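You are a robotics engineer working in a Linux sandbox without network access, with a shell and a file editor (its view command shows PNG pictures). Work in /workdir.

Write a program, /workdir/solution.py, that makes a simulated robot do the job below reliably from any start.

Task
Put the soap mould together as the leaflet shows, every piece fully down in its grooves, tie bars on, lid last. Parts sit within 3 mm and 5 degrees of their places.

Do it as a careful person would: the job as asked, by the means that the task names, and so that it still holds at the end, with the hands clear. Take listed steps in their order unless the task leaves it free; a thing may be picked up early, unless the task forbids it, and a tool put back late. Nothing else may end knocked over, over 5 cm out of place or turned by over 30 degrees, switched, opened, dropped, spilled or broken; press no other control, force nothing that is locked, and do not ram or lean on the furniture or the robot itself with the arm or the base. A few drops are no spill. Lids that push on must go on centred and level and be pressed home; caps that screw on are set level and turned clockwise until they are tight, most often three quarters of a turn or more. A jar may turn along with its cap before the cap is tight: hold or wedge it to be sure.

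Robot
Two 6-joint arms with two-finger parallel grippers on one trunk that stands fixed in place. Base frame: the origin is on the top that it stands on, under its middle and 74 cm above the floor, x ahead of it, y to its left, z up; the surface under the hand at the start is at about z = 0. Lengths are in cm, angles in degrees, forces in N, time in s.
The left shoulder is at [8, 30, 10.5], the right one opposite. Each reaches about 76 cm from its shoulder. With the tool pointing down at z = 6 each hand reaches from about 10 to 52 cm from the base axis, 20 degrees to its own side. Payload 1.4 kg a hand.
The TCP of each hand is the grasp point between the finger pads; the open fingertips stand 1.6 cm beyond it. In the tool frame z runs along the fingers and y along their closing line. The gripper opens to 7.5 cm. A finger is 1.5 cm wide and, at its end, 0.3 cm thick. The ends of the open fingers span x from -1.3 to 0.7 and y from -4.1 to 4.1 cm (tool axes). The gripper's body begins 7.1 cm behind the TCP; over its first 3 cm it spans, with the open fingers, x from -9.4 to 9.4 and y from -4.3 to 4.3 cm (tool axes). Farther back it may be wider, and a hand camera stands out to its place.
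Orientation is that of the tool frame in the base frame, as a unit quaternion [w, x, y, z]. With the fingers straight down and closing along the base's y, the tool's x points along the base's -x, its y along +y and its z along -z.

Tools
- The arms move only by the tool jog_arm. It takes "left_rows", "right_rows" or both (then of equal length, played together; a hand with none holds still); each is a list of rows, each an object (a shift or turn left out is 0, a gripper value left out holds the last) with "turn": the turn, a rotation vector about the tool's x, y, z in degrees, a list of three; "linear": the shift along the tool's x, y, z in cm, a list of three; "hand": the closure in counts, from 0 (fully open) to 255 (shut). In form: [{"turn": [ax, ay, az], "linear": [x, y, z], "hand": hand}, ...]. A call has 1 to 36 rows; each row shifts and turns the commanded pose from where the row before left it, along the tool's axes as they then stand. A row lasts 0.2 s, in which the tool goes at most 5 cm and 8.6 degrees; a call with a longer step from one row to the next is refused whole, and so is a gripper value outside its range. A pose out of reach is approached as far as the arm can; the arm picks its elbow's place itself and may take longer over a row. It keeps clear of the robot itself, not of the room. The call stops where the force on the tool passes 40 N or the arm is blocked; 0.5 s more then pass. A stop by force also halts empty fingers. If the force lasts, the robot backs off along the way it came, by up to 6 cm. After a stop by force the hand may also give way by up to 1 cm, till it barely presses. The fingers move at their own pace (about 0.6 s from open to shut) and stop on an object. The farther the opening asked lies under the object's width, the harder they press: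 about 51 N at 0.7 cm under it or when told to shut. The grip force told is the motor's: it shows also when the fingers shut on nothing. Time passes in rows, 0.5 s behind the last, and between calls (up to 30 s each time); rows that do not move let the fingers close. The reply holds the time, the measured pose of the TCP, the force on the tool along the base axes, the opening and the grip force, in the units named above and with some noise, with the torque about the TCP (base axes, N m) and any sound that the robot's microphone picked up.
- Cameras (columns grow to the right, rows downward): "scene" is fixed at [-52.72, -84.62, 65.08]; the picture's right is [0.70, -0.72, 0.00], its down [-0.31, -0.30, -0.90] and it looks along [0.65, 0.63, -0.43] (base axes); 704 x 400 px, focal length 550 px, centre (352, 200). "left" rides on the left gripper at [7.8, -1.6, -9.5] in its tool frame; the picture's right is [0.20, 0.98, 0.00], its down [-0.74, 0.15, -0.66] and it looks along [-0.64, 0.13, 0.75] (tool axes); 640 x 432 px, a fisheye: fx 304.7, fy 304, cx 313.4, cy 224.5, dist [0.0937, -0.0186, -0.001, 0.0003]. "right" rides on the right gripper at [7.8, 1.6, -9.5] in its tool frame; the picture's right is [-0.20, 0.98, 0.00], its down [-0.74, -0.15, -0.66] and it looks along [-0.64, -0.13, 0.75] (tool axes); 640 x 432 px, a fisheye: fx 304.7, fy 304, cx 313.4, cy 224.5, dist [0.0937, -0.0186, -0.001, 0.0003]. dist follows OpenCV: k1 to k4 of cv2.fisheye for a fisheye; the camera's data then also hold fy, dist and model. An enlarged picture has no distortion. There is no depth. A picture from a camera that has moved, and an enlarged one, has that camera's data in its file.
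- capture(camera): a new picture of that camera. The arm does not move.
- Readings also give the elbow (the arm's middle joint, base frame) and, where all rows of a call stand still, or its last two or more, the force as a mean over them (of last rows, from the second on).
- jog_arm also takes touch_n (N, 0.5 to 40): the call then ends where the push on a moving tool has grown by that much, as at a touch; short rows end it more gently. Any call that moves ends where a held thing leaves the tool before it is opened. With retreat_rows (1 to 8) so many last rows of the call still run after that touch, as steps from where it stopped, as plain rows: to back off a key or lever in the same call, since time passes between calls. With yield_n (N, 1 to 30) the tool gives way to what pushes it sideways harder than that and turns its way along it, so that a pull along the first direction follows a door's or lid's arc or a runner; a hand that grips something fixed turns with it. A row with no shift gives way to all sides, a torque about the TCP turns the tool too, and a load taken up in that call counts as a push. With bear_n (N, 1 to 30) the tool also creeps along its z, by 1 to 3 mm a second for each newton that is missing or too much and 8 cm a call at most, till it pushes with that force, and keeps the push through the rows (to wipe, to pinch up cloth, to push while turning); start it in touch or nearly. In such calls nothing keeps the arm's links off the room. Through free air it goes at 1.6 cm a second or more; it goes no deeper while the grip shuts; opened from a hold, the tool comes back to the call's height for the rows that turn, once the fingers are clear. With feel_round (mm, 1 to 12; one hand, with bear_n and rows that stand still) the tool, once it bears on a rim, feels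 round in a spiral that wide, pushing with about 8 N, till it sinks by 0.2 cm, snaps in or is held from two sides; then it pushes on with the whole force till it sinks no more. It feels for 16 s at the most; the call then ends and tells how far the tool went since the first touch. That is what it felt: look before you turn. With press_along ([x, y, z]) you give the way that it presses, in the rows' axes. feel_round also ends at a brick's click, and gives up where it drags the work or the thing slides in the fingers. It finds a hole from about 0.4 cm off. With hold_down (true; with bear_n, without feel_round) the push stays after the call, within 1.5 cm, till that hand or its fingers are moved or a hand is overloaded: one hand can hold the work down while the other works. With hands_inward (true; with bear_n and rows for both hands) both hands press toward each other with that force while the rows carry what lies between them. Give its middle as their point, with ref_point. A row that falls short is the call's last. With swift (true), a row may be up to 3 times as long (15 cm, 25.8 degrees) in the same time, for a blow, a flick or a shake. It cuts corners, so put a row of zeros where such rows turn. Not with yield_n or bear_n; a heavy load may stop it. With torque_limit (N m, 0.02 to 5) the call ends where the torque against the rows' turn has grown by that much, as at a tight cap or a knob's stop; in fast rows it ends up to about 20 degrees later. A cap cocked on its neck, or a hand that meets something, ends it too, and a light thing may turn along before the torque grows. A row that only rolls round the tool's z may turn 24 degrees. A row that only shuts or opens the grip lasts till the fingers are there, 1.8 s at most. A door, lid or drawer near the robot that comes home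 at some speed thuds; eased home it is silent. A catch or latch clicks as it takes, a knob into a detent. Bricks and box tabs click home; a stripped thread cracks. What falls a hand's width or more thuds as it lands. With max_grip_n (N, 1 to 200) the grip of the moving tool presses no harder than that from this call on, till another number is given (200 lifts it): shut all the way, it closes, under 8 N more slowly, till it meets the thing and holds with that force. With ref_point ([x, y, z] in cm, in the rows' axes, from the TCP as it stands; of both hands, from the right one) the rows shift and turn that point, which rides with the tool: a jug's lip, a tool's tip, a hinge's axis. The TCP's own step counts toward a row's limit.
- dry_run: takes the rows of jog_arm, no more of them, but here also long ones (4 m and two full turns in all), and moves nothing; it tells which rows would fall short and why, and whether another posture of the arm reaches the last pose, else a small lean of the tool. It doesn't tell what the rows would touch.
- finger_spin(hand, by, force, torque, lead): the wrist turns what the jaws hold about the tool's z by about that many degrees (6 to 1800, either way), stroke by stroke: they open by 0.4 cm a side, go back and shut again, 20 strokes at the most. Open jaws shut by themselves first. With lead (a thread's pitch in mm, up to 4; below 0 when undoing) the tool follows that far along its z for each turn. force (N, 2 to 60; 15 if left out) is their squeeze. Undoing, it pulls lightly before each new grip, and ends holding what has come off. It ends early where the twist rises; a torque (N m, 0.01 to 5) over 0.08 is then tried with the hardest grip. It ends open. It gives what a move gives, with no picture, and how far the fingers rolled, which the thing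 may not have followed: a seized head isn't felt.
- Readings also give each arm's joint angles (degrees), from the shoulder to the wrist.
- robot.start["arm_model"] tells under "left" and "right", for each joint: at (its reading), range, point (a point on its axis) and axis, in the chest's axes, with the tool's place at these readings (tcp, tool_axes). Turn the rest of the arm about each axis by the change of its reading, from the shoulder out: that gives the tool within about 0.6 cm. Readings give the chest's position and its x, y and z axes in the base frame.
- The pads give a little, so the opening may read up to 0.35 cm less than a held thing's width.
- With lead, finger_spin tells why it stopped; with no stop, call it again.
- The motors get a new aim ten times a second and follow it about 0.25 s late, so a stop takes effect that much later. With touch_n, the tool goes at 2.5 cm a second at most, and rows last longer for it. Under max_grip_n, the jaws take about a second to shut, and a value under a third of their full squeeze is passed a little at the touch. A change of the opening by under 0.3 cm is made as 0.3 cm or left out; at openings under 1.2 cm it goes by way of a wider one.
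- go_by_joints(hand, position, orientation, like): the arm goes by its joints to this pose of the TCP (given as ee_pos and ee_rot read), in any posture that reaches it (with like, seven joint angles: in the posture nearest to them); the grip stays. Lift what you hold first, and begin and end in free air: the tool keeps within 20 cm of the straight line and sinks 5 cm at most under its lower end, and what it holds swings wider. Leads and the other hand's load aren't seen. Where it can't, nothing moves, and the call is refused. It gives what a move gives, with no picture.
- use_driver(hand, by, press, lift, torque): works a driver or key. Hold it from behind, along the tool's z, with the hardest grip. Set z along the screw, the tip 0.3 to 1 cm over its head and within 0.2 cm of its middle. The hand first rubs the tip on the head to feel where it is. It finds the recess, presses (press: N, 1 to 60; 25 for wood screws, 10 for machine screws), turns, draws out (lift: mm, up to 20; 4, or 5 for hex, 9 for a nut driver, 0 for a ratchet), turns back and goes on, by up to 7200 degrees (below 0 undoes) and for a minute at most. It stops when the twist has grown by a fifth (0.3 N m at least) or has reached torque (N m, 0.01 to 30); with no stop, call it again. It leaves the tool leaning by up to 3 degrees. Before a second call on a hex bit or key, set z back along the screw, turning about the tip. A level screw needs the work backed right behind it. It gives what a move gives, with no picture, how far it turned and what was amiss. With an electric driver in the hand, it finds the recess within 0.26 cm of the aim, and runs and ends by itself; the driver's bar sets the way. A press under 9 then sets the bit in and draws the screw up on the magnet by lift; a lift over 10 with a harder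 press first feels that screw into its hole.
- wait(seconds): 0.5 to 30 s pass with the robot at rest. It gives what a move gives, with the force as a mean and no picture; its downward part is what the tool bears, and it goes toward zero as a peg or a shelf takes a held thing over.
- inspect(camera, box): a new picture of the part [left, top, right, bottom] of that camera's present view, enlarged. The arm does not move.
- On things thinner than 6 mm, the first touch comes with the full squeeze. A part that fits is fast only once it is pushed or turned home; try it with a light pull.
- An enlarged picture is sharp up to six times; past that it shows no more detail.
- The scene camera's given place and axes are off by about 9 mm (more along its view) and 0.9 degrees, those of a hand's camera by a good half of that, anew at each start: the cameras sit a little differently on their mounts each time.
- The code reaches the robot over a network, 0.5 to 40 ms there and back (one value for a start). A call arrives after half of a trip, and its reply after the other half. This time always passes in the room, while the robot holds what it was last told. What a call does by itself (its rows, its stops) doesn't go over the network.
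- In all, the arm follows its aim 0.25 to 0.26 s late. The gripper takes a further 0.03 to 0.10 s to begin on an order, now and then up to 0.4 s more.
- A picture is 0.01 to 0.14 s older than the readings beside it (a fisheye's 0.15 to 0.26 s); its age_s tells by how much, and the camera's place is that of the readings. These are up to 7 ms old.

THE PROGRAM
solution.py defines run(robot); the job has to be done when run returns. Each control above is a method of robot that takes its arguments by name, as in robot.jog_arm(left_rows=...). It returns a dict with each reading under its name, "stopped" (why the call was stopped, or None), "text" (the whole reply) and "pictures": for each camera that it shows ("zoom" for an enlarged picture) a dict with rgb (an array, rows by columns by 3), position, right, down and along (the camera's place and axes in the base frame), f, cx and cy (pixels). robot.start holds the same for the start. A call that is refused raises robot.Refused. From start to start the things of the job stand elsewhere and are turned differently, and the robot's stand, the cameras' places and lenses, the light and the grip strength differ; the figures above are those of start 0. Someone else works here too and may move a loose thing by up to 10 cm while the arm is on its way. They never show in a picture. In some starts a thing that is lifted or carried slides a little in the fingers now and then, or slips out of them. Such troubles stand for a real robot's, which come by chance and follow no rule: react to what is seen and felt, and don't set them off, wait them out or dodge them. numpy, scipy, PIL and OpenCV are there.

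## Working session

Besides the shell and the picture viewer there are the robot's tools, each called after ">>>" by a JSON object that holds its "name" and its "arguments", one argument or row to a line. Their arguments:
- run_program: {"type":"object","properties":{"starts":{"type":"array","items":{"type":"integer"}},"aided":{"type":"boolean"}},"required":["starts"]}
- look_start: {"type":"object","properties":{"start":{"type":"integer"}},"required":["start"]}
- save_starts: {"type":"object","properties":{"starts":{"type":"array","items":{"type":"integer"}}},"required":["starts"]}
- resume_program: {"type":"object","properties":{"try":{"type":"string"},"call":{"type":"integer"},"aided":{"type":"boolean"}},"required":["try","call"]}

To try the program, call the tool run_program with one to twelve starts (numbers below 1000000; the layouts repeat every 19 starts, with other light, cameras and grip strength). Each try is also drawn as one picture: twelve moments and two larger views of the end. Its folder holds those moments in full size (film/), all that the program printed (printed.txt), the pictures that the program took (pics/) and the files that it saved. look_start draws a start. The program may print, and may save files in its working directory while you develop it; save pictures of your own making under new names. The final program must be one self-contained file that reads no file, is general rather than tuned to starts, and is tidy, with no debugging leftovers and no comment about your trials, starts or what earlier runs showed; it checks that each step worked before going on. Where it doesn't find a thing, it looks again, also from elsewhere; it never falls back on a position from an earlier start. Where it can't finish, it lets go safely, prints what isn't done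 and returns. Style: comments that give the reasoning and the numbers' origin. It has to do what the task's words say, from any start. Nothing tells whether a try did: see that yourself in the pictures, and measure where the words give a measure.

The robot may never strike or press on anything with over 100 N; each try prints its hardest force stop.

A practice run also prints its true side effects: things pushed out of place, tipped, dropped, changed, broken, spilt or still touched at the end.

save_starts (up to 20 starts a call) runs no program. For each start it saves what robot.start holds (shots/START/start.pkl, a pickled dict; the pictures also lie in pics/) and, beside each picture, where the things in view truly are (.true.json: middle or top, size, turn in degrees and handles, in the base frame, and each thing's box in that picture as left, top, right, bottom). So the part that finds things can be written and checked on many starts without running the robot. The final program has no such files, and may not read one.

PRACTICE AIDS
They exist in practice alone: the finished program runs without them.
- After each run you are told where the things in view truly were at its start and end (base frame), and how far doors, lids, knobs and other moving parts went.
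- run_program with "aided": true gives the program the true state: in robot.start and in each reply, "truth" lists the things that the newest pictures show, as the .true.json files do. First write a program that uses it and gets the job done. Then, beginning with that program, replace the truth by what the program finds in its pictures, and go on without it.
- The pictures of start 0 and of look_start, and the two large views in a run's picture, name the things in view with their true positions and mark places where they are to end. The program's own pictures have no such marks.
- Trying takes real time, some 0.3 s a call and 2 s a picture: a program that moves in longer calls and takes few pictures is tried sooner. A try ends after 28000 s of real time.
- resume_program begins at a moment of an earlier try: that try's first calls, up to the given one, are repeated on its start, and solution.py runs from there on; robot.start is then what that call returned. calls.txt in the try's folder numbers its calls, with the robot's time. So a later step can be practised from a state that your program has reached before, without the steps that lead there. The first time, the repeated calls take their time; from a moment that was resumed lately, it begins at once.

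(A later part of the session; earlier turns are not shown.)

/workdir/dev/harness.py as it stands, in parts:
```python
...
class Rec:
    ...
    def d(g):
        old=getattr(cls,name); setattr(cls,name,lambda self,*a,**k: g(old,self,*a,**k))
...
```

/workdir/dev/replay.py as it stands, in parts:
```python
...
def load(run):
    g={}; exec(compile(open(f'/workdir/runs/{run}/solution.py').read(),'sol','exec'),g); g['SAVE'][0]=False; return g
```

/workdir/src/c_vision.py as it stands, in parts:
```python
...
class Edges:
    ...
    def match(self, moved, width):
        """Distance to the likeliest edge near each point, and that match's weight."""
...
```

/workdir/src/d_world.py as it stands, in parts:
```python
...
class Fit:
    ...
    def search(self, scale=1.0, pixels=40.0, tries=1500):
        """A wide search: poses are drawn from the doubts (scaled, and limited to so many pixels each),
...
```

```bash
cd /workdir; cat src/c_vision.py src/d_world.py
```

```text
# ---------------------------------------------------------------- pictures and their edges

class Picture:
    """One picture with its lens. offset is where it was taken from, seen from the camera's present place."""

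    def __init__(self, data):
        self.f = np.array([data['f'], data.get('fy', data['f'])])
        self.centre = np.array([data['cx'], data['cy']]) - (0.5 if 'dist' in data else 0.1)
        self.bend = np.r_[np.asarray(data['dist'])[::-1], 1.0] if data.get('model') == 'fisheye' else None
        self.rgb = np.ascontiguousarray(data['rgb'])
        self.size = np.array(self.rgb.shape[1::-1])
        self.smooth = cv2.GaussianBlur(self.rgb.astype(np.float32), (0, 0), 0.7)
        self.offset = np.eye(4)

    def project(self, p):
        """Pixels of points in the camera's frame."""
        if self.bend is None:
            return p[..., :2] / np.maximum(p[..., 2:], 1e-3) * self.f + self.centre
        radius = np.hypot(p[..., 0], p[..., 1]) + 1e-12
        angle = np.arctan2(radius, p[..., 2])
        angle = angle * np.polyval(self.bend, np.minimum(angle, 1.4) ** 2)
        return p[..., :2] * (angle / radius)[..., None] * self.f + self.centre

    def rays(self, pixels):
        flat = (pixels - self.centre) / self.f
        if self.bend is None:
            return unit(np.concatenate([flat, np.ones_like(flat[..., :1])], -1))
        radius = angle = np.linalg.norm(flat, axis=-1, keepdims=True) + 1e-12
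        for _ in range(6):
            angle = radius / np.polyval(self.bend, angle ** 2)
        return np.concatenate([flat / radius * np.sin(angle), np.cos(angle)], -1)

    def shows(self, pixels, border=4):
        inside = ((pixels > border) & (pixels < self.size - 1 - border)).all(-1)
        if self.bend is not None:  # the fisheye's corners are black beyond this radius
            inside &= np.linalg.norm(pixels - self.centre, axis=-1) < 345 - border
        return inside

    def colours(self, pixels):
        return cv2.remap(self.smooth, pixels.astype(np.float32), None, cv2.INTER_LINEAR,
                         borderMode=cv2.BORDER_REPLICATE)


# Brightness, and two hues that count more: shadows change the first and hardly the others.
CONTRAST = np.array([[1 / 3, 1 / 3, 1 / 3], [1.5, -1.5, 0], [0, 1.5, -1.5]])
PLANES = 1000  # more than any shape has; a surface's label is its thing's number times this, plus its plane


def trace(things, poses, eye, rays):
    """What rays from the eye meet first: distance, the surface's label (0: table, -1: lump) and colour."""
    reach = np.where(rays[:, 2] < -1e-6, -eye[2] / np.minimum(rays[:, 2], -1e-6), 1e4)
    label, tone = np.zeros(len(rays), int), np.tile(np.log(PAINT['table']), (len(rays), 1))
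    for k, (thing, where) in enumerate(zip(things, poses)):
        shape, R = thing.shape, where[:3, :3]
        t, piece, face = shape.cast((eye - where[:3, 3]) @ R, rays @ R)
        hit = t < reach
        piece, face = piece[hit], face[hit]
        reach[hit], tone[hit] = t[hit], shape.tones(piece, face, R[2])
        label[hit] = np.where(piece < shape.solid, (k + 1) * PLANES + shape.planes[piece, face], -1)
    return reach, label, tone


class Edges:
    """Points on the edges that a picture should show, with the evidence for an edge at each pixel
    along their normals. Things that are not traced only hide others."""

    def __init__(self, picture, camera, poses, things, traced, reach, spacing):
        self.picture, self.reach = picture, reach
        rows = np.vstack([np.zeros((0, 8))] + [self.outline(thing.shape, k, inv(camera) @ poses[k], spacing)
                                               for k, thing in enumerate(things) if thing in traced])
        self.owner, self.edge, self.local = rows[:, 0].astype(int), rows[:, 1].astype(int), rows[:, 2:5]
        self.lengthwise = np.abs(rows[:, 5]) > 0.7
        seen, turned = self.in_camera(camera, poses)
        self.pixel = picture.project(seen)
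        tangent = unit(picture.project(seen + 0.01 * np.einsum('nij,nj->ni', turned, rows[:, 5:])) - self.pixel)
        self.normal = tangent[:, ::-1] * [1, -1]

        # Keep edges that nothing hides and that have a plain surface on either hand:
        # a neighbour within 2.5 pixels would pull the measurement aside.
        probes = self.pixel + np.array([-2.5, -0.4, 0.4, 2.5])[:, None, None] * self.normal
        rays = np.vstack([picture.rays(probes).reshape(-1, 3), unit(seen)]) @ camera[:3, :3].T
        far, label, tone = (a.reshape(5, len(seen), *a.shape[1:]) for a in trace(things, poses, camera[:3, 3], rays))
        rounding = 2 * np.array([t.shape.bevel for t in things])[self.owner] + 0.12
        self.glare = np.array([t.shape.glare for t in things])[self.owner]
        self.step = (tone[3] - tone[0]) @ CONTRAST.T
        keep = far[4] > np.linalg.norm(seen, axis=1) - rounding
        keep &= (label[:4] >= 0).all(0) & (label[0] != label[3])
        # A fallen end board lies on its own kind of wood, and shows only by the light that it catches.
        fallen = np.array([t.parent is None for t in things])[self.owner] & (self.glare > 0.5)
        keep &= fallen | (np.linalg.norm(self.step, axis=1) > 0.15)
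        keep &= ((label[1:3] == label[0]) | (label[1:3] == label[3])).all(0)
        for name in ('owner', 'edge', 'local', 'lengthwise', 'pixel', 'normal', 'glare', 'step'):
            setattr(self, name, getattr(self, name)[keep])
        self.measure()

    def outline(self, shape, index, in_camera, spacing):
        """Edge points of one thing, evenly spaced in the picture."""
        sight = inv(in_camera)[:3, 3] - shape.points
        front1, front2 = (sight * shape.face1).sum(1) > 0, (sight * shape.face2).sum(1) > 0
        k = np.flatnonzero(front1 | front2)
        seen = apply(in_camera, shape.points[k])
        pixel = self.picture.project(seen)
        inside = self.picture.shows(pixel) & (seen[:, 2] > 1)
        k, pixel = k[inside], pixel[inside]
        # Short edges get their points closer together, as they alone tell where a thin part ends.
        steps = np.linalg.norm(np.diff(pixel, axis=0, prepend=pixel[:1]), axis=1)
        steps = np.minimum(steps * np.where(shape.short[k], 3, 1), spacing)
        k = k[np.diff(np.cumsum(steps) // spacing, prepend=0) > 0]
        # Edges are rounded: an outline lies where the line of sight grazes the rounding.
        corner = shape.face1[k] + shape.face2[k]
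        graze = unit(np.cross(sight[k], shape.along[k]))
        graze *= np.sign((graze * corner).sum(1, keepdims=True))
        out = np.where((front1 & front2)[k, None], unit(corner), graze)
        return np.c_[np.full(len(k), index), shape.edge[k], shape.points[k] + shape.bevel * (out - corner), shape.along[k]]

    def measure(self):
        """Scores each place along the normals by how well the colours change the expected way."""
        count, reach = len(self.pixel), self.reach
        self.score, self.peaks = np.zeros((count, 2 * reach + 1)), np.full((count, 2 * reach + 1), np.inf)
        if not count:
            return
        across = np.arange(-reach - 2, reach + 3)[:, None] * self.normal[:, None]
        tangent = (self.normal[:, ::-1] * [1, -1])[:, None]
        strip = np.mean([self.picture.colours(self.pixel[:, None] + across + s * tangent) for s in (-1.5, 0, 1.5)], 0)
        level = cv2.blur(strip, (5, 1)) + 8.0
        slope = strip[:, 2:] - strip[:, :-2]
        change = (slope / level[:, 1:-1]) @ CONTRAST.T
        size = np.linalg.norm(change, axis=2) + 1e-9
        expected = unit(self.step + np.array([-1, 1])[:, None, None] * self.glare[:, None] * (1, 0, 0))
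        agreement = (change * expected[:, :, None]).sum(3).max(0) / size
        strength = size * np.clip(agreement + 0.3, 0, 1)
        self.score = (strength ** 2 / (strength ** 2 + 0.12 ** 2))[:, 1:-1]
        # The edge's place is where the plain (not the relative) change peaks: that has no bias to the dark.
        plain_size = np.linalg.norm((slope / level.mean(1, keepdims=True)) @ CONTRAST.T, axis=2)
        before, here, after = plain_size[:, :-2], plain_size[:, 1:-1], plain_size[:, 2:]
        peak = (here > before) & (here >= after) & (self.score > 0.15)
        fraction = 0.5 * (after - before) / np.maximum(2 * here - before - after, 1e-9)
        # Blur spreads light into the dark: an edge shows 0.22 pixels aside for each factor e of contrast.
        light = np.log(strip.mean(2) + 5.0)
        bleed = 0.22 * (light[:, :-4] - light[:, 4:])
        self.peaks = np.where(peak, np.arange(-reach, reach + 1) + fraction - bleed, np.inf)

    def in_camera(self, camera, poses):
        """The points in the camera's frame, and the rotations of their things into it."""
        T = (inv(camera) @ np.array(poses))[self.owner]
        return np.einsum('nij,nj->ni', T[:, :3, :3], self.local) + T[:, :3, 3], T[:, :3, :3]

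    def offsets(self, camera, poses):
        """How far the points have moved along their normals, and the slope of that by the twists
        of the camera and of each thing."""
        seen, turned = self.in_camera(camera, poses)
        pixel = self.picture.project(seen)
        slope = np.stack([((self.picture.project(seen + 1e-4 * e) - pixel) * self.normal).sum(1)
                          for e in np.eye(3)], 1) / 1e-4
        by_twist = np.zeros((len(seen), len(poses) + 1, 6))
        by_twist[:, 0] = -np.c_[slope, np.cross(seen, slope)] @ carry(inv(self.picture.offset))
        own = np.einsum('ni,nij->nj', slope, turned)
        by_twist[np.arange(len(seen)), self.owner + 1] = np.c_[own, np.cross(self.local, own)]
        return ((pixel - self.pixel) * self.normal).sum(1), by_twist.reshape(len(seen), 6 * len(poses) + 6)

    def match(self, moved, width):
        """Distance to the likeliest edge near each point, and that match's weight."""
        miss = self.peaks - moved[:, None]
        weight = self.score * np.maximum(0, 1 - (miss / width) ** 2) ** 2
        best, n = weight.argmax(1), np.arange(len(moved))
        return np.where(weight[n, best] > 0, miss[n, best], 0), weight[n, best]


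# ---------------------------------------------------------------- what is known of the scene
# The arms truly lie degrees away from their readings, while the grooves leave half a millimetre.
# So one Kalman filter holds the errors of the arms and cameras together with the poses of all
# things, and every picture improves all of them.

class World:
    def __init__(self):
        self.state, self.cover, self.things = np.zeros(0), np.zeros((0, 0)), []

    def reserve(self, doubt):
        """Adds unknown numbers with these standard deviations, and tells where they stand."""
        self.state = np.r_[self.state, np.zeros(len(doubt))]
        self.cover = block_diag(self.cover, np.diag(np.square(doubt)))
        return slice(len(self.state) - len(doubt), len(self.state))

    def loosen(self, at, doubt, keep=1.0):
        """Keeps this share of what is known of some numbers, and adds new doubt."""
        self.state[at] *= keep
        self.cover[at] *= keep
        self.cover[:, at] *= keep
        self.cover[at, at] += np.diag(np.square(doubt))

    def known(self):
        return [thing for thing in self.things if thing.known]

    def distances(self, points, apart=()):
        """How far each of these points is from the things, but for the hands and those named."""
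        return np.min([np.full(len(points), np.inf)] + [
            thing.shape.distance(apply(inv(thing.pose), points)) for thing in self.known()
            if thing.paint != 'grip' and thing not in apart], axis=0)

    def room(self, points, apart=()):
        return self.distances(points, apart).min()


class Thing:
    """A shape that lies on the table (parent None) or rides on a hand or on another thing."""

    def __init__(self, world, name, shape=None, paint=None):
        self.world, self.name, self.shape, self.paint = world, name, shape, paint
        self.at, self.parent, self.rest = world.reserve(np.zeros(6)), None, None
        if shape is not None:
            world.things.append(self)

    def put(self, parent, local, doubt):
        """Starts afresh from this pose on the parent; doubt is in the thing's own axes."""
        self.parent, self.rest = parent, local
        self.world.loosen(self.at, doubt, keep=0)

    def loosen(self, doubt):
        self.world.loosen(self.at, doubt)

    def forget(self):
        self.put(None, None, np.zeros(6))

    def mark(self):
        """A shapeless thing that stays where this one is now, and shares its errors."""
        mark = Thing(self.world, 'mark')
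        mark.put(None, self.pose, np.zeros(6))
        link = np.eye(len(self.world.state))
        link[mark.at] = self.slope()
        self.world.cover = link @ self.world.cover @ link.T
        return mark

    @property
    def known(self):
        return self.rest is not None and (not isinstance(self.parent, Thing) or self.parent.known)

    def family(self):
        """This thing and those that ride on it."""
        return [thing for thing in self.world.things if thing is self or thing.parent is self]

    @property
    def local(self):
        return self.rest @ from_twist(self.world.state[self.at])

    @property
    def pose(self):
        return self.local if self.parent is None else self.parent.pose @ self.local

    def slope(self):
        """How the pose's twist depends on the filter's numbers."""
        slope = np.zeros((6, len(self.world.state)))
        if self.parent is not None:
            slope = carry(inv(self.local)) @ self.parent.slope()
        slope[:, self.at] += np.eye(6)
        return slope


def stood(camera, picture, things):
    """The poses of a camera and of things when a picture was taken. What rides on its hand went with it."""
    then = camera.pose @ picture.offset
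    return then, [then @ inv(camera.local) @ thing.local if thing.parent is camera.parent else thing.pose for thing in things]


class Fit:
    """Changes the world's numbers till the edges of the traced things lie on those in one camera's
    pictures. It has to end with accept or with undo."""

    def __init__(self, world, camera, pictures, traced):
        self.world, self.camera, self.pictures, self.traced = world, camera, pictures, traced
        self.things, self.before = world.known(), world.state.copy()
        # The free directions, scaled so that each has a doubt of one.
        slope = np.vstack([camera.slope()] + [t.slope() * (t in traced) for t in self.things])
        sizes, axes = np.linalg.eigh(slope @ world.cover @ slope.T)
        sizes, axes = np.sqrt(sizes[sizes > 1e-10]), axes[:, sizes > 1e-10]
        self.to_twists, self.to_state = axes * sizes, world.cover @ slope.T @ axes / sizes
        self.step = np.zeros(len(sizes))

    def move(self, step):
        self.step = self.step + step
        self.world.state = self.before + self.to_state @ self.step

    def poses(self, picture):
        return stood(self.camera, picture, self.things)

    def search(self, scale=1.0, pixels=40.0, tries=1500):
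        """A wide search: poses are drawn from the doubts (scaled, and limited to so many pixels each),
        and again round the best, while the evidence is blurred less and less."""
        reach = 60
        edges = [Edges(p, *self.poses(p), self.things, self.traced, reach, 12.0) for p in self.pictures]
        evidence = np.vstack([e.score for e in edges])
        if len(evidence) < 10:
            return self
        slope = np.vstack([e.offsets(*self.poses(e.picture))[1] for e in edges]) @ self.to_twists
        _, sizes, axes = np.linalg.svd(slope / np.sqrt(len(slope)), full_matrices=False)
        scale = np.minimum(scale, pixels / np.maximum(sizes[:9], 1e-9))
        widest = np.linalg.norm(scale * sizes[:9])
        if widest < 1.5:  # the refining reaches that far by itself
            return self
        axes = axes[:9]
        slope, start = slope @ axes.T, axes @ self.step
        random, rows = np.random.default_rng(0), np.arange(len(slope))[:, None]
        mean, cover = np.zeros(len(axes)), np.diag(scale ** 2)
        for blur in np.geomspace(np.clip(widest / 2.5, 1.5, 10), 1.0, 8):
            offsets = np.arange(-int(2.5 * blur), int(2.5 * blur) + 1)
            padded = np.pad(evidence, ((0, 0), (len(offsets) // 2 + 1,) * 2))
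            score = np.max([padded[:, i:i + 2 * reach + 3] * np.exp(-0.5 * (o / blur) ** 2)
                            for i, o in enumerate(offsets)], 0)
            steps = mean + random.standard_normal((tries, len(mean))) @ np.linalg.cholesky(cover).T
            at = np.clip(np.rint(slope @ steps.T) + reach + 1, 0, 2 * reach + 2).astype(int)
            total = 60 * score[rows, at].mean(0) - 0.1 * np.square((steps + start) / scale).sum(1)
            best = steps[np.argsort(-total)[:tries // 20]]
            mean, cover = best.mean(0), 0.8 * np.cov(best.T) + 0.2 * cover
        self.move(mean @ axes)
        return self

    def refine(self, widths=(6.0, 3.0, 1.8)):
        """Gauss-Newton steps towards the nearest edges; far ones lose their say as the width shrinks."""
        zooms = [np.sqrt(p.f[0] / self.pictures[0].f[0]) for p in self.pictures]
        for width in widths:
            self.edges = [Edges(p, *self.poses(p), self.things, self.traced, int(width * z + 3), 6.0 * z)
                          for p, z in zip(self.pictures, zooms)]
            for _ in range(4):
                self.information, pull, self.found = np.eye(len(self.step)), -self.step, []
                for edges, zoom in zip(self.edges, zooms):
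                    moved, slope = edges.offsets(*self.poses(edges.picture))
                    slope = slope @ self.to_twists
                    miss, weight = edges.match(moved, width * zoom)
                    self.found.append((miss, weight))
                    # Points on one edge share its error, so a long edge counts less than its length.
                    _, group, sizes = np.unique(edges.owner * PLANES + edges.edge, return_inverse=True,
                                                return_counts=True)
                    weight = weight / (1 + sizes[group] / 8) / (0.2 * width * zoom) ** 2
                    self.information += slope.T @ (weight[:, None] * slope)
                    pull = pull + slope.T @ (weight * miss)
                self.move(np.linalg.solve(self.information, pull))
        return self

    def hits(self, things):
        """For these things' expected edge points: whether each was found, and whether its edge runs lengthwise."""
        wanted = [k for k, thing in enumerate(self.things) if not things or thing in things]
        return np.hstack([np.array([weight > 0.12, edges.lengthwise])[:, np.isin(edges.owner, wanted)]
                          for edges, (_, weight) in zip(self.edges, self.found)])

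    def support(self, *things):
        """The share of these things' expected edge points that was found, and how many were expected."""
        found = self.hits(things)[0]
        return found.sum() / max(len(found), 1), len(found)

    def belief(self, thing):
        """A thing's support, of which chance gives about 0.1; with few points it tends to 0.5. A loose
        thing that was moved along itself keeps its lengthwise edges, so its others are judged apart."""
        found, lengthwise = self.hits([thing])
        groups = (lengthwise, ~lengthwise) if thing.parent is None else (lengthwise | True,)
        return min((found[group].sum() + 2) / (group.sum() + 4) for group in groups)

    def confirms(self, thing):
        """Whether the pictures show enough of a thing where it is thought to be."""
        return self.support(thing)[1] >= 15 and self.belief(thing) >= 0.38

    def accept(self):
        gain = np.eye(len(self.step)) - np.linalg.inv(self.information)
        cover = self.world.cover - self.to_state @ gain @ self.to_state.T
        self.world.cover = (cover + cover.T) / 2

    def undo(self):
        self.world.state = self.before.copy()
```

```bash
cd /workdir; cat dev/mk.sh dev/x9.py dev/harness.py; wc -l dev/tools.py; cat dev/fin.py dev/raw.py dev/notes.py; ls; ls runs 2>/dev/null | tail -5; df -h . | tail -1
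```

```text
#!/bin/bash
cd /workdir; cat src/[a-z]_*.py dev/tools.py dev/harness.py "$@" > solution.py; python3 -m py_compile solution.py && wc -l solution.py

# ======== experiment: parts are dropped on their first lift
CAP[0]=3000
DROPPED=set(); RNG=[None]; WHICH=[None]
def want(job,part):
    if RNG[0] is None:
        seed=int(ROB[0].start['right_ee_pos'][2]*100+ROB[0].start['left_ee_pos'][2]*1000); RNG[0]=np.random.default_rng(seed)
        WHICH[0]=PLANNED(job,RNG[0])
    return part in WHICH[0] and part not in DROPPED
def PLANNED(job,rng):
    P=job.ends+job.dividers
    return [*job.sides,job.ends[1],*[P[k] for k in rng.choice([0,2,3,4,5,6],2,replace=False)],job.ties[rng.integers(2)]]
INTAKE=[False]
@wrapm(Job,'take')
def _(old,s,*a,**k):
    INTAKE[0]=True
    try: return old(s,*a,**k)
    finally: INTAKE[0]=False
@wrapm(Job,'rise')
def _(old,s,hand,inward=0):
    part=hand.held
    if not(INTAKE[0] and part and want(s,part)): return old(s,hand,inward)
    out=(hand.pose[:3,3]-hand.points[0])*(1,1,0); goal=pose(p=-np.clip(np.linalg.norm(out)-39,0,inward)*unit(out))@s.raised(hand,hand.pose)
    DROPPED.add(part); robot=hand.robot; b=part.pose
    path=hand.course([goal],2.0); k=min(RNG[0].integers(1,4)+(part in s.sides),len(path)-1); rows=[]
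    for q in path[:k+3]:
        c=hand.chain(q+hand.lead*FIRST_JOINT)[0]@hand.trail; rows.append(row(hand.command,c)); hand.command=c
    rows[k]['hand']=int(255*(1-(hand.opening+.4)/7.5))
    hand.read(robot.jog_arm(**{hand.side+'_rows':rows+[{}]})); hand.command=hand.reading
    hand.grip(0); hand.capture()
    nm={'side':'grooved side','lid':'mould lid'}.get(part.name,part.name)
    os_=[o for o in robot.truth if o['name']==nm]
    o=[(o['centre'],o['yaw'],o['tilt']) for o in os_ if min(o['tilt'],180-o['tilt'])>3 or len(os_)==1]
    print('DROP',robot.n,part.name,k,o); note('FIND',robot.n,'drop')
    s.check(hand,None)

# ======== dev harness
import pickle,time,traceback
LOG=[]; SAVE=[True]; NOTE=[]; ROB=[None]
def note(*a): NOTE.append(' '.join(str(x) for x in a))
class Rec:
    def __init__(s,robot): s.r=robot; s.start=robot.start; s.Refused=robot.Refused; LOG.append(('start',{},robot.start)); s.truth=robot.start.get('truth'); s.n=0
    def __getattr__(s,n):
        def f(**k):
            if s.n>=CAP[0]: raise Cap()
            r=getattr(s.r,n)(**k); s.n+=1
            if 'truth' in r and n=='capture': s.truth=r['truth']
            if r.get('stopped'): print('STOPPED',s.n,r['stopped']); note('STOPPED',s.n,r['text'])
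            LOG.append((n,k,{a:b for a,b in r.items() if a!='pictures'}|({'pictures':{c:{a:b for a,b in p.items() if a!='rgb'} for c,p in r['pictures'].items()}} if 'pictures' in r else {}))); return r
        return f
def wrapm(cls,name):
    def d(g):
        old=getattr(cls,name); setattr(cls,name,lambda self,*a,**k: g(old,self,*a,**k))
    return d
@wrapm(Hand,'look')
def _(old,self,*a,**k):
    before=self.camera.pose; fit=old(self,*a,**k); n=self.robot.n
    drop=[t.name for t in self.world.known() if t not in fit.traced and t.paint!='grip']
    note('     look',n,self.side,'%.2f %d'%fit.support(),'inn',tw(inv(before)@self.camera.pose),'chi %.1f'%np.linalg.norm(fit.step),drop or '')
    if SAVE[0]:
        ims=[overlay(fit,0,1.48)[:639]]+[cv2.resize(overlay(fit,i,1),(639,639)) for i in range(1,len(fit.edges))]
        cv2.imwrite('o%03d.jpg'%n,np.hstack(ims),[1,80])
    return fit
def show(s,tag):
    T=s.now(); h=s.hand
    note(' ',h.robot.n,tag,'far',s.at(s.far)-s.far,'near',s.at(s.near)-s.near,'roll %.1f'%np.degrees(T[2,1]),'F',h.force,'tilt',np.array([np.degrees(t.local[2,1]) for t in s.job.sides]).round(1))
@wrapm(Seating,'look')
def _(old,s,*a,**k):
    if s.seen is s.hand.command: return
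    p=s.at(s.far)[1],s.at(s.near)[1]; old(s,*a,**k); show(s,'look (%.2f %.2f)'%p); NOTE[-1]+=' '+truth_note(s.job,s.part)
@wrapm(Seating,'move')
def _(old,s,*a,**k): old(s,*a,**k); show(s,'move')
PECK=[]
@wrapm(Seating,'sinks')
def _(old,s,*a,**k):
    b=s.now(); r=old(s,*a,**k); PECK.append('+' if r else '-'); note('  trial',r,'depth %.2f'%(a[1]-s.at(a[0])[2])); return r
@wrapm(Hand,'hop')
def _(old,h,j,moved=JOINT_SETS[-1]):
    b=h.joints.copy(); r=old(h,j,moved); note('       hop',h.robot.n,moved,((j-b)/DEG).round(2),'miss',((h.joints-j)/DEG).round(2)); return r
@wrapm(Job,'look_in_hand')
def _(old,s,hand,*a,**k):
    b=hand.held.local; r=old(s,hand,*a,**k); d=tw(inv(b)@hand.held.local).round(3)
    if np.abs(d).max()>0: note('     inhand',d,'w',hand.opening)
    if np.abs(d[:3]).max()>.35 or np.abs(d[3:]).max()>3: print('SLID',hand.robot.n,hand.held.name,d)
    return r
SNAP={}; JOB=[None]
@wrapm(Job,'__init__')
def _(old,s,*a,**k): old(s,*a,**k); JOB[0]=s
@wrapm(Hand,'capture')
def _(old,h,*a,**k):
    p=old(h,*a,**k); SNAP[h.robot.n]=snapshot(JOB[0]); return p
def truth_note(job,part):
    tr=ROB[0].truth
    if not tr: return ''
    for o in tr:
        if o['name']=='soap mould base': TB[0]=o
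    nm={'side':'grooved side','lid':'mould lid'}.get(part.name,part.name); c=apply(part.pose,(part.shape.bounds[0]+part.shape.bounds[1])/2)
    os_=[o for o in tr if o['name']==nm]
    if not os_ or not TB[0]: return ''
    o=min(os_,key=lambda o:np.linalg.norm(o['centre']-c)); B=truth_pose(TB[0])
    if abs(wrap(heading(B)-heading(job.base.pose)))>90: B=B@turn(z=180)
    return 'ERR %s tilt %s/%.0f'%(apply(inv(job.base.pose),c)-apply(inv(B),o['centre']),o['tilt'],np.degrees(np.arccos(min(1,part.pose[2,2]))))
TB=[None]
@wrapm(Hand,'grip')
def _(old,h,*a,**k): old(h,*a,**k); note('  grip',h.robot.n,a,h.opening,h.squeeze)
@wrapm(Job,'approach')
def _(old,s,hand,thing,grasp,*a,**k):
    r=old(s,hand,thing,grasp,*a,**k); note('  approach',hand.robot.n,thing.name,r,tw(inv(thing.pose@grasp)@hand.pose),'grasp',grasp[:3,3],round(heading(grasp))); return r
@wrapm(Job,'find_again')
def _(old,s,hand,thing,*a,**k):
    n=hand.robot.n; t=time.process_time(); note('FIND',n,thing.name); b=thing.pose if thing.known else np.eye(4); r=old(s,hand,thing,*a,**k)
    note('  found',tw(inv(b)@thing.pose),'cpu %.0f'%(time.process_time()-t),truth_err(s,hand,thing,n))
    if thing in s.thin+[s.base,s.rack,s.stand] or hand.robot.n-n>13 or gap(b,thing.pose)[0]>1.5: print('FIND',n,hand.robot.n,thing.name,thing.parent is not None,'lean %.0f'%lean_of(thing),truth_err(s,hand,thing,n))
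    return r
def truth_err(job,hand,part,n):
    nm={'side':'grooved side','lid':'mould lid'}.get(part.name,part.name); tr=[o for _,_,r in LOG[n:] for o in r.get('truth',[]) if o['name']==nm]
    anchor=job.rack if hand is job.right else job.stand
    A=[o for o in ROB[0].start.get('truth',[]) if ('dividers b' if anchor is job.rack else 'sides b') in o['name']]
    if not tr or not A or not anchor.known: return ''
    A=truth_pose(dict(A[0],name='x')); A=min((A@turn(z=a) for a in (0,90,180,270)),key=lambda A:gap(A,anchor.pose)[1])
    c=apply(A@inv(anchor.pose)@part.pose,part.shape.bounds.mean(0)); o=min(tr,key=lambda o:np.linalg.norm(o['centre']-c))
    return 'err %s tilt %.0f/%d'%(c-o['centre'],np.degrees(np.arccos(min(1,part.pose[2,2]))),o['tilt'])
for _n in('nudge','put_back','erect','pass_over'):
    def _w(old,s,hand,*a,_n=_n,**k): print(_n.upper(),hand.robot.n); note('FIND',hand.robot.n,_n); return old(s,hand,*a,**k)
    wrapm(Job,_n)(_w)
@wrapm(Job,'best_grasp')
def _(old,s,hand,part,grasps,*a,**k):
    r=old(s,hand,part,grasps,*a,**k); i=[j for j,g in enumerate(grasps) if g is r]; note('  best',hand.robot.n,part.name,i,'of',len(grasps),'lean %.0f'%lean_of(part))
    return r
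@wrapm(Job,'sits')
def _(old,s,hand,part,place):
    r=old(s,hand,part,place); note('  sits',hand.robot.n,r,tw(inv(place)@part.local),truth_note(s,part)); return r
_disc=discover
def discover(hand,picture,thing,*a,**k):
    r=_disc(hand,picture,thing,*a,**k); note('  discover',hand.robot.n,thing.name,r,*((thing.pose[:3,3],round(heading(thing.pose)),thing.pose[2,:3]) if r else ())); return r
_steps=Job.steps; SUM=[]
def steps(job): return list(steps2(job))
def steps2(job):
    for name,step in _steps(job):
        def f(name=name,step=step):
            note('=====',name,ROB[0].n); PECK.clear(); n=ROB[0].n
            try: return step()
            except Trouble: note(traceback.format_exc()); raise
            finally:
                if PECK: SUM.append('%s%s'%(name[0],''.join(PECK)+str(ROB[0].n-n)))
                if name=='placing the base': SUM.append('B(%.0f,%.0f,%.0f)'%(*job.base.pose[:2,3],heading(job.base.pose)))
                note('  placed',[(t.name[0],*tw(inv(t.rest)@t.local).round(2).tolist()) for t in job.base.family()[1:]][-1:])
        yield name,f
Job.steps=steps
_run=run
CAP=[1500]
class Cap(BaseException): pass
def run(robot):
    ROB[0]=Rec(robot)
    try: _run(ROB[0])
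    except (Exception,Cap): print(ROB[0].n,''.join(traceback.format_exc().splitlines(True)[-4:])); note(traceback.format_exc())
    finally: print(' '.join(SUM)); pickle.dump(LOG,open('log.pkl','wb')); pickle.dump(SNAP,open('snaps.pkl','wb')); open('note.txt','w').write('\n'.join(NOTE))
27 dev/tools.py
# last true pose of each piece relative to the base
import sys,pickle,numpy as np
for run in sys.argv[1:]:
    L=pickle.load(open(f'/workdir/runs/{run}/log.pkl','rb')); last={}
    for i,(n,a,r) in enumerate(L):
        tr=r.get('truth') if n=='capture' else None
        if not tr: continue
        b=[o for o in tr if o['name']=='soap mould base']
        if not b: continue
        b=b[0]; y=np.radians((b['yaw']+90+30)%180-90-30); c,s=np.cos(y),np.sin(y)
        for o in tr:
            if o['name'] in('divider','end board','tie bar','grooved side','mould lid'):
                d=np.array(o['centre'])-b['centre']; p=(c*d[0]+s*d[1],-s*d[0]+c*d[1])
                if abs(p[0])<17 and abs(p[1])<6.5 and o['centre'][2]<10.6:
                    key=(o['name'][0],int(round(p[1]/4.9)) if o['name'][0]=='g' else int(round(p[0]/4.45)))
                    last[key]=(i,p,o['centre'][2],o['tilt'])
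    print(run,' '.join('%s%d:%.1f%s'%(k[0],k[1],v[2],'' if min(v[3],180-v[3])<2 else '/%d'%v[3]) for k,v in sorted(last.items())))
import sys,pickle,numpy as np
run,lo,hi,side=sys.argv[1],int(sys.argv[2]),int(sys.argv[3]),sys.argv[4]
L=pickle.load(open(f'/workdir/runs/{run}/log.pkl','rb'))
for j in range(lo,hi+1):
    n,k,r=L[j]
    if n=='jog_arm': print(j,{a[:5]:(len(b) if isinstance(b,list) else b) for a,b in k.items()},r[side+'_ee_pos'],'F',r[side+'_wrist_force'],'w',r[side+'_width'],'q',[round(x) for i,x in enumerate(r[side+'_joint angles']) if i!=2],(r['stopped'] or '')[:50])
import sys,re,pickle,numpy as np
run=sys.argv[1]; lo,hi=int(sys.argv[2]),int(sys.argv[3]); pat=sys.argv[4] if len(sys.argv)>4 else r'look \(|move|trial|====|grip|inhand|approach|FIND|STOP'
L=pickle.load(open(f'/workdir/runs/{run}/log.pkl','rb')); base={}; b=None
for i,(n,a,r) in enumerate(L):
    for o in r.get('truth',[]) if n=='capture' else []:
        if o['name']=='soap mould base': b=(*o['centre'][:2],o['yaw'])
    base[i]=b
n=0
for line in open(f'/workdir/runs/{run}/note.txt'):
    m=re.match(r'\s*(?:look|grip|approach|FIND|=====[a-z ]*|discover)?\s*(\d+) ',line.rstrip()+' ')
    if m and 'trial' not in line: n=int(m.group(1))
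    if lo<=n<=hi and re.search(pat,line):
        s=re.sub(r'\s+',' ',line.strip()).replace('[ ','[').replace(' ]',']').replace('0.','.') if False else re.sub(r'(?<![\d])0\.','.',re.sub(r'\s+',' ',line.strip()).replace('[ ','[').replace(' ]',']'))
        print(s+(' B%s'%(base[n],) if 'look (' in line and base.get(n) else ''))
__pycache__
dev
mont.py
old
pics
runs
shots
solution.py
src
start0
031_start6
032_start2
032_start3
032_start6
032_start8
/dev/vda        252G   11G   72G  13% /
```

```bash
cd /workdir; cat runs/032_start6/printed.txt | head -40; grep -n "erect" runs/032_start6/note.txt | head; echo; cat runs/032_start8/printed.txt | head -30
```

```text
DROP 52 side 2 [([40.5, 55.4, 6.0], -6.0, 7), ([39.7, 52.1, 6.1], 174.0, 41)]
Trying again: the side slipped out
FIND 53 59 side False lean 42 err [-0.01  0.07  0.1 ] tilt 42/41
FIND 59 65 side False lean 41 err [-0.03  0.06  0.09] tilt 41/41
ERECT 65
FIND 77 85 side False lean 41 err [-0.09 -0.01  0.11] tilt 41/41
ERECT 85
FIND 97 105 side False lean 41 err [-0.06  0.02  0.13] tilt 41/41
ERECT 105
FIND 117 125 side False lean 41 err [-0.13  0.03  0.13] tilt 41/41
ERECT 125
FIND 137 145 side False lean 46 err [-0.08  0.19 -0.15] tilt 46/42
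ERECT 145
FIND 157 165 side False lean 45 err [-0.1  -0.01  0.  ] tilt 45/45
ERECT 165
FIND 178 186 side False lean 45 err [-0.1  -0.07 -0.02] tilt 45/45
ERECT 186
FIND 198 206 side False lean 45 err [-0.1  -0.07  0.  ] tilt 45/45
ERECT 206
FIND 218 226 side False lean 45 err [ 0.01 -0.09 -0.08] tilt 45/45
ERECT 226
STOPPED 239 stopped in row 3 (left hand): the force on the tool passed its limit at 40 N (the readings are from after the stop); the commanded pose is now the measured one
Trying again: the left arm was stopped (stopped in row 3 (left hand): the force on the tool passed its limit at 40 N (the readings are from after the stop); the commanded pose is now the measured one)
Stopped, because the stand was not found. Not done: side, side, clearing the left hand, end board, end board, divider, divider, divider, divider, divider, tie bar, tie bar, clearing the right hand, lid, clearing the left hand, clearing the right hand
B(26,7,-35)
50:FIND 65 erect
66:FIND 85 erect
82:FIND 105 erect
98:FIND 125 erect
114:FIND 145 erect
130:FIND 165 erect
147:FIND 186 erect
163:FIND 206 erect
179:FIND 226 erect

DROP 55 side 2 []
Trying again: the side slipped out
FIND 56 62 side True lean -0 err [0.25 0.03 0.04] tilt 0/0
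DROP 109 side 4 [([36.4, 60.1, 0.7], -2.0, 90)]
Trying again: the side slipped out
FIND 110 116 side False lean -88 err [0.13 0.05 0.07] tilt 88/90
FIND 116 122 side False lean -89 err [ 0.2   0.11 -0.01] tilt 89/90
STOPPED 123 stopped in row 7 (left hand): the arm was blocked; the commanded pose is now the measured one
Trying again: the left arm was stopped (stopped in row 7 (left hand): the arm was blocked; the commanded pose is now the measured one)
FIND 123 129 side False lean -89 err [0.18 0.08 0.02] tilt 89/90
STOPPED 130 stopped in row 6 (left hand): the arm was blocked; the commanded pose is now the measured one
Trying again: the left arm was stopped (stopped in row 6 (left hand): the arm was blocked; the commanded pose is now the measured one)
FIND 130 136 side False lean -89 err [0.16 0.1  0.04] tilt 89/90
STOPPED 137 stopped in row 6 (left hand): the arm was blocked; the commanded pose is now the measured one
Trying again: the left arm was stopped (stopped in row 6 (left hand): the arm was blocked; the commanded pose is now the measured one)
FIND 137 143 side False lean -89 err [0.15 0.11 0.07] tilt 89/90
STOPPED 144 stopped in row 6 (left hand): the arm was blocked; the commanded pose is now the measured one
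Trying again: the left arm was stopped (stopped in row 6 (left hand): the arm was blocked; the commanded pose is now the measured one)
Stopped, because the side could not be put in. Not done: side, clearing the left hand, end board, end board, divider, divider, divider, divider, divider, tie bar, tie bar, clearing the right hand, lid, clearing the left hand, clearing the right hand
B(28,5,-31) s+53
```

```bash
cd /workdir; grep -l "NUDGE" runs/*/printed.txt; grep -l "ERECT" runs/*/printed.txt; ls runs | wc -l; cat dev/tools.py dev/lib.py dev/tr.py dev/mm.py
```

```text
runs/024_start0/printed.txt
runs/024_start18/printed.txt
runs/024_start7/printed.txt
runs/028_start3/printed.txt
runs/031_start1/printed.txt
runs/031_start2/printed.txt
runs/031_start3/printed.txt
runs/031_start6/printed.txt
runs/028_start1/printed.txt
runs/028_start4/printed.txt
runs/031_start1/printed.txt
runs/031_start2/printed.txt
runs/032_start6/printed.txt
80
np.set_printoptions(precision=2,suppress=True,linewidth=200)
def overlay(fit,i=0,scale=2):
    e=fit.edges[i]; miss,w=fit.found[i]
    im=cv2.resize(np.ascontiguousarray(e.picture.rgb[...,::-1]),None,fx=scale,fy=scale,interpolation=cv2.INTER_CUBIC)
    px=e.picture.project(e.in_camera(*fit.poses(e.picture))[0])
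    for p,m,ww in zip(px,miss,w):
        c=(0,255,0) if ww>0.12 else (0,0,255)
        cv2.circle(im,tuple(np.round(((p+.5)*scale-.5)*16).astype(int).tolist()),16+(scale>1.5)*4,c,-1,cv2.LINE_AA,4)
    return im
def truth_pose(o):
    n=o['name']; yaw=o['yaw']+(90 if n in('divider','end board','tie bar') or 'board' in n else 0)
    return shift(o['centre'][0],o['centre'][1],o['foot_top_z'][0])@turn(z=yaw)
def tw(T):
    t=to_twist(T); t[3:]/=DEG; return t
SHAPES={'soap mould base':base_shape(),'grooved side':side_shape(),'mould lid':lid_shape(),'end board':plain(END_SIZE,'beech'),'divider':plain(DIVIDER_SIZE,'white',bevel=.06),'tie bar':plain(TIE_SIZE,'red',bevel=.08),'soap mould dividers board':rack_shape(),'soap mould sides board':stand_shape()}
def snapshot(job):
    w=job.world; nodes=[None,job.left,job.right,job.left.camera,job.right.camera]+w.things
    ix=lambda t:[i for i,n in enumerate(nodes) if n is t][0]
    return dict(state=w.state.copy(),cover=w.cover.copy(),things=[(ix(t.parent),t.rest) for t in nodes[3:]],
      hands=[dict({k:np.copy(getattr(h,k)) for k in('reading','command','joints','motors','load','lead','trail','force')},opening=h.opening,gripped=h.gripped,width=h.width,held=ix(h.held)) for h in nodes[1:3]])
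def restore(job,S):
    w=job.world; nodes=[None,job.left,job.right,job.left.camera,job.right.camera]+w.things
    w.state=S['state'].copy(); w.cover=S['cover'].copy()
    for t,(p,r) in zip(nodes[3:],S['things']): t.parent,t.rest=nodes[p],r
    for h,d in zip(nodes[1:3],S['hands']):
        for k,v in d.items(): setattr(h,k,nodes[v] if k=='held' else np.copy(v) if isinstance(v,np.ndarray) else v)
def DEBUG(l): pass
import glob,pickle,sys,os,json,time
for f in sorted(glob.glob('/workdir/src/[a-y]_*.py')): exec(compile(open(f).read(),f,'exec'))
exec(open('/workdir/dev/tools.py').read())
def montage(ims,cols,out='/workdir/pics/m.png'):
    h=max(i.shape[0] for i in ims); w=max(i.shape[1] for i in ims); L=[]
    for i in ims:
        c=np.zeros((h,w,3),np.uint8); c[:i.shape[0],:i.shape[1]]=i; L.append(c)
    while len(L)%cols: L.append(np.zeros((h,w,3),np.uint8))
    cv2.imwrite(out,np.vstack([np.hstack(L[r:r+cols]) for r in range(0,len(L),cols)]))
class Fake:
    def __init__(s,start): s.start=start
sys.path.insert(0,'/workdir/dev')
from replay import Replay
def opened(run):
    R=Replay(run); job=Job(Fake(R.start)); S=pickle.load(open(R.dir+'/snaps.pkl','rb'))
    def at(n):
        restore(job,S[n]); side=R.L[n][1]['camera']; return getattr(job,side),Picture(R.reply(n)['pictures'][side])
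    return R,job,S,at
def scatter(panels,cols,w=420,h=320,out='/workdir/pics/m.png'):
    ims=[]
    for title,x,y,c,lim in panels:
        im=np.full((h,w,3),255,np.uint8); x=np.asarray(x,float); y=np.asarray(y,float)
        x0,x1,y0,y1=lim if lim else (x.min(),x.max()+1e-9,y.min(),y.max()+1e-9)
        X=lambda v:int((v-x0)/(x1-x0)*(w-40)+35); Y=lambda v:int(h-20-(v-y0)/(y1-y0)*(h-40))
        for v in np.linspace(x0,x1,5): cv2.line(im,(X(v),20),(X(v),h-20),(215,215,215)); cv2.putText(im,'%.3g'%v,(X(v)-12,h-6),0,.35,(0,0,0))
        for v in np.linspace(y0,y1,5): cv2.line(im,(35,Y(v)),(w,Y(v)),(215,215,215)); cv2.putText(im,'%.3g'%v,(0,Y(v)+3),0,.35,(0,0,0))
        C=[(200,0,0),(0,0,220),(0,150,0),(150,150,150),(200,0,200),(0,160,200)]
        for a,b,k in zip(x,y,c if c is not None else [0]*len(x)):
            if np.isfinite(a+b): cv2.circle(im,(X(np.clip(a,x0,x1)),Y(np.clip(b,y0,y1))),1,C[int(k)%6],-1)
        cv2.putText(im,title,(40,14),0,.45,(0,0,0)); ims.append(im)
    montage(ims,cols,out)
# truth of named things over captures
import sys,pickle,numpy as np
run,lo,hi,name=sys.argv[1],int(sys.argv[2]),int(sys.argv[3]),sys.argv[4]
L=pickle.load(open(f'/workdir/runs/{run}/log.pkl','rb')); last=None
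for i,(n,a,r) in enumerate(L):
    if lo<=i<=hi and n=='capture':
        t=[(o['centre'],o['yaw'],o['tilt']) for o in r.get('truth',[]) if o['name']==name and (len(sys.argv)<6 or min(o['tilt'],180-o['tilt'])>2)]
        if t!=last and t: print(i,t); last=t
import sys,cv2,numpy as np,glob
cols=int(sys.argv[1]); sc=float(sys.argv[2]); ims=[]
for a in sys.argv[3:]:
    run,n=a.split(':'); raw=n.endswith('r'); n=int(n.rstrip('r'))
    if raw:
        sys.path.insert(0,'/workdir/dev'); from replay import Replay
        R=Replay(run); im=list(R.reply(n)['pictures'].values())[0]['rgb'][...,::-1]; im=cv2.resize(np.ascontiguousarray(im),None,fx=1.48,fy=1.48)
    else: im=cv2.imread(f'/workdir/runs/{run}/o{n:03d}.jpg')
    im=cv2.resize(im,None,fx=sc,fy=sc,interpolation=cv2.INTER_AREA); cv2.putText(im,a,(5,20),0,.6,(255,255,0),2); ims.append(im)
h=max(i.shape[0] for i in ims); w=max(i.shape[1] for i in ims); L=[]
for i in ims:
    c=np.zeros((h,w,3),np.uint8); c[:i.shape[0],:i.shape[1]]=i; L.append(c)
while len(L)%cols: L.append(np.zeros((h,w,3),np.uint8))
cv2.imwrite('/workdir/pics/m.png',np.vstack([np.hstack(L[r:r+cols]) for r in range(0,len(L),cols)]))
```

```bash
cd /workdir; python3 dev/raw.py 032_start6 65 80 left; python3 dev/raw.py 032_start8 116 124 left; grep -n "NUDGE" -A1 runs/024_start{0,18,7}/printed.txt runs/031_start{1,2}/printed.txt | head -30; tail -5 runs/032_start8/calls.txt; python3 - <<'E'
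import pickle
L=pickle.load(open('/workdir/runs/032_start8/log.pkl','rb'))
print(L[123][2]['text'])
print(L[0][2]['arm_model']['left']['range'])
E
```

```text
66 {'left_': 6} [40.23, 53.2, 18.67] F [-2.3, -2.3, -0.5] w 0.0 q [-35, 32, 49, 86, 78, -40] 
67 {'left_': 2} [40.37, 53.25, 18.72] F [-0.2, -0.8, -1.1] w 0.0 q [-36, 32, 49, 86, 77, -40] 
69 {'left_': 4} [40.22, 53.32, 14.17] F [2.2, 1.2, 1.3] w 0.0 q [-36, 28, 64, 74, 77, -40] 
71 {'left_': 5} [40.13, 53.28, 10.88] F [1.3, 0.2, 1.0] w 0.0 q [-36, 26, 76, 65, 77, -40] 
73 {'left_': 5} [40.16, 53.18, 10.34] F [0.8, 2.1, 3.1] w 0.0 q [-36, 25, 78, 62, 77, -39] 
74 {'left_': 20, 'bear_': 2} [41.08, 48.08, 6.79] F [1.6, 2.5, 0.3] w 0.0 q [-29, 22, 91, 52, 78, -33] 
75 {'left_': 3} [42.62, 47.67, 3.12] F [-0.4, -0.3, 1.4] w 0.0 q [-28, 25, 96, 43, 78, -31] 
76 {'left_': 6} [42.64, 47.65, 3.11] F [-0.7, -0.5, 1.5] w 0.0 q [-28, 25, 96, 43, 78, -31] 
77 {'left_': 4} [44.03, 47.48, 4.91] F [-2.1, -0.6, -1.0] w 0.0 q [-26, 25, 91, 46, 79, -30] 
78 {'left_': 6} [45.5, 46.97, 8.01] F [0.2, 0.9, -1.4] w 0.0 q [-25, 27, 82, 53, 79, -28] 
79 {'left_': 5} [38.52, 49.09, 10.75] F [1.2, 0.0, -0.3] w 7.51 q [-26, 26, 76, 72, 90, -38] 
117 {'left_': 7} [33.72, 57.67, 15.99] F [2.8, 1.5, 2.3] w 7.49 q [-45, 30, 58, 82, 90, 4] 
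119 {'left_': 17} [36.02, 60.56, 15.77] F [0.6, 0.5, 0.2] w 7.49 q [-40, 30, 59, 83, 90, -82] 
121 {'left_': 12} [23.78, 60.75, 18.73] F [1.3, 0.2, 1.7] w 7.49 q [-54, 6, 85, 66, 93, -38] 
123 {'left_': 7} [31.03, 60.03, 14.3] F [-1.0, -0.9, -0.3] w 7.49 q [-48, 33, 57, 87, 84, -46] stopped in row 7 (left hand): the arm was blocked;
124 {'left_': 9} [33.86, 57.82, 16.3] F [-0.2, -0.4, 0.2] w 7.49 q [-45, 30, 57, 83, 91, 3] 
runs/024_start0/printed.txt:2:NUDGE 479
runs/024_start0/printed.txt-3-FIND 491 tie bar
runs/024_start0/printed.txt:4:NUDGE 670
runs/024_start0/printed.txt-5-FIND 687 tie bar
--
runs/024_start18/printed.txt:2:NUDGE 453
runs/024_start18/printed.txt-3-FIND 461 tie bar
runs/024_start18/printed.txt:4:NUDGE 478
runs/024_start18/printed.txt-5-FIND 486 tie bar
--
runs/024_start18/printed.txt:8:NUDGE 529
runs/024_start18/printed.txt-9-FIND 548 tie bar
--
runs/024_start7/printed.txt:1:NUDGE 851
runs/024_start7/printed.txt-2-FIND 866 tie bar
runs/024_start7/printed.txt:3:NUDGE 1057
runs/024_start7/printed.txt-4-FIND 1072 tie bar
--
runs/031_start1/printed.txt:13:NUDGE 173
runs/031_start1/printed.txt-14-SLID 190 end board [-0.03  0.11  0.57  0.52  1.44 -0.32]
--
runs/031_start2/printed.txt:14:NUDGE 240
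runs/031_start2/printed.txt-15-FIND 253 260 end board False lean -78 err [-0.01  0.01 -0.07] tilt 78/104
runs/031_start2/printed.txt:16:NUDGE 260
runs/031_start2/printed.txt-17-FIND 273 280 end board False lean -79 err [ 0.07  0.02 -0.08] tilt 79/103
runs/031_start2/printed.txt:18:NUDGE 280
runs/031_start2/printed.txt-19-FIND 292 299 end board False lean -81 err [-0.01  0.02 -0.02] tilt 81/101
runs/031_start2/printed.txt:20:NUDGE 299
runs/031_start2/printed.txt-21-FIND 312 320 end board False lean -1 err [-2.16  0.03 -1.66] tilt 1/123
--
146 315.1 s jog_arm
147 317.7 s jog_arm
148 318.6 s jog_arm
149 320.3 s jog_arm
150 321.2 s jog_arm
clock: 222.5
left_ee_pos: [31.03, 60.03, 14.3]
left_ee_rot: [0.056, -0.016, 0.998, -0.017]
left_wrist_force: [-1.0, -0.9, -0.3]
left_torque: [0.01, -0.03, 0.06]
left_width: 7.49
left_finger_force: 0.0
left_joint angles: [-48.1, 33.0, 0.0, 56.9, 87.2, 84.0, -46.1]
left_elbow: [16.89, 42.19, 32.68]
right_ee_pos: [22.37, -35.63, 20.08]
right_ee_rot: [0.122, 0.184, 0.975, 0.0]
right_wrist_force: [0.5, 0.3, 0.8]
right_torque: [0.02, 0.04, -0.03]
right_width: 7.49
right_finger_force: 0.0
right_joint angles: [-21.4, -21.3, 0.0, 103.2, 84.2, 87.5, 0.3]
right_elbow: [-1.1, -27.2, 35.11]
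left joints allow a turn about the tool's z of: [70.0, -10.0]
the left forearm leant on something, up to 43 N
chest position: [0.0, 0.01, 10.51]
chest axes: [[1.0, 0.0, 0.0], [0.0, 1.0, 0.0], [0.0, 0.0, 1.0]]
stops so far: 1
stopped in row 7 (left hand): the arm was blocked; the commanded pose is now the measured one
[[-148.0, 173.0], [-88.0, 118.0], [0.0, 0.0], [2.0, 175.0], [-88.0, 88.0], [2.0, 178.0], [-118.0, 118.0]]
```

```bash
cd /workdir; python3 - <<'E'
import pickle,glob,re,collections
std=re.compile(r'^(clock|left_|right_|chest|stops so far|left joints allow|right joints allow|picture|\s*$)')
for f in sorted(glob.glob('runs/*/log.pkl')):
    try: L=pickle.load(open(f,'rb'))
    except Exception as e: continue
    C=collections.defaultdict(list)
    for i,(n,a,r) in enumerate(L):
        if n in('dry_run','start'): continue
        for l in r.get('text','').split('\n'):
            if not std.match(l): C[re.sub(r'-?[\d.]+','#',l)[:70]].append(i)
    C={k:v for k,v in C.items() if re.search('lean|struck|knock|thud|touch|bump|self|short',k)}
    if C: print(f.split('/')[1],{k:(len(v),v[:4]) for k,v in C.items()})
E
ls runs/032_start8 | grep -v '^o' ; ls runs/032_start8/film
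```

```text
032_start8 {'the left forearm leant on something, up to # N': (4, [123, 130, 137, 144])}
calls.txt
film
film.png
log.pkl
note.txt
pics
printed.txt
snaps.pkl
solution.py
00_0s.png
01_15s.png
02_35s.png
03_46s.png
04_65s.png
05_80s.png
06_117s.png
07_132s.png
08_157s.png
09_194s.png
10_283s.png
11_321s.png
```

View /workdir/runs/032_start8/film/10_283s.png

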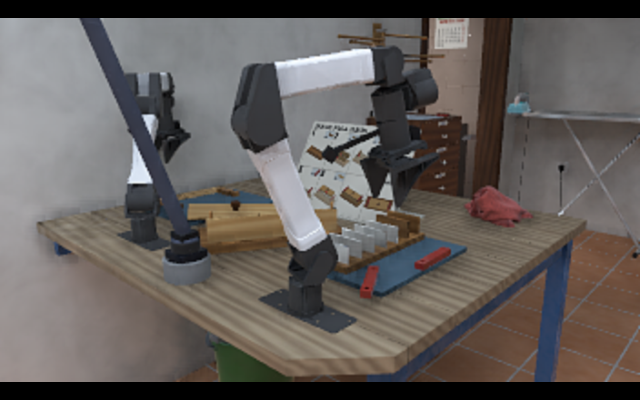

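```bash
cd /workdir; rm -f pics/m.png; python3 dev/mm.py 2 0.7 032_start8:118r 032_start8:120r 032_start8:122r 032_start8:116r; ls shots | head -30
```

```text
0
1
10
11
12
13
14
15
16
17
18
2
3
4
5
6
7
8
9
```

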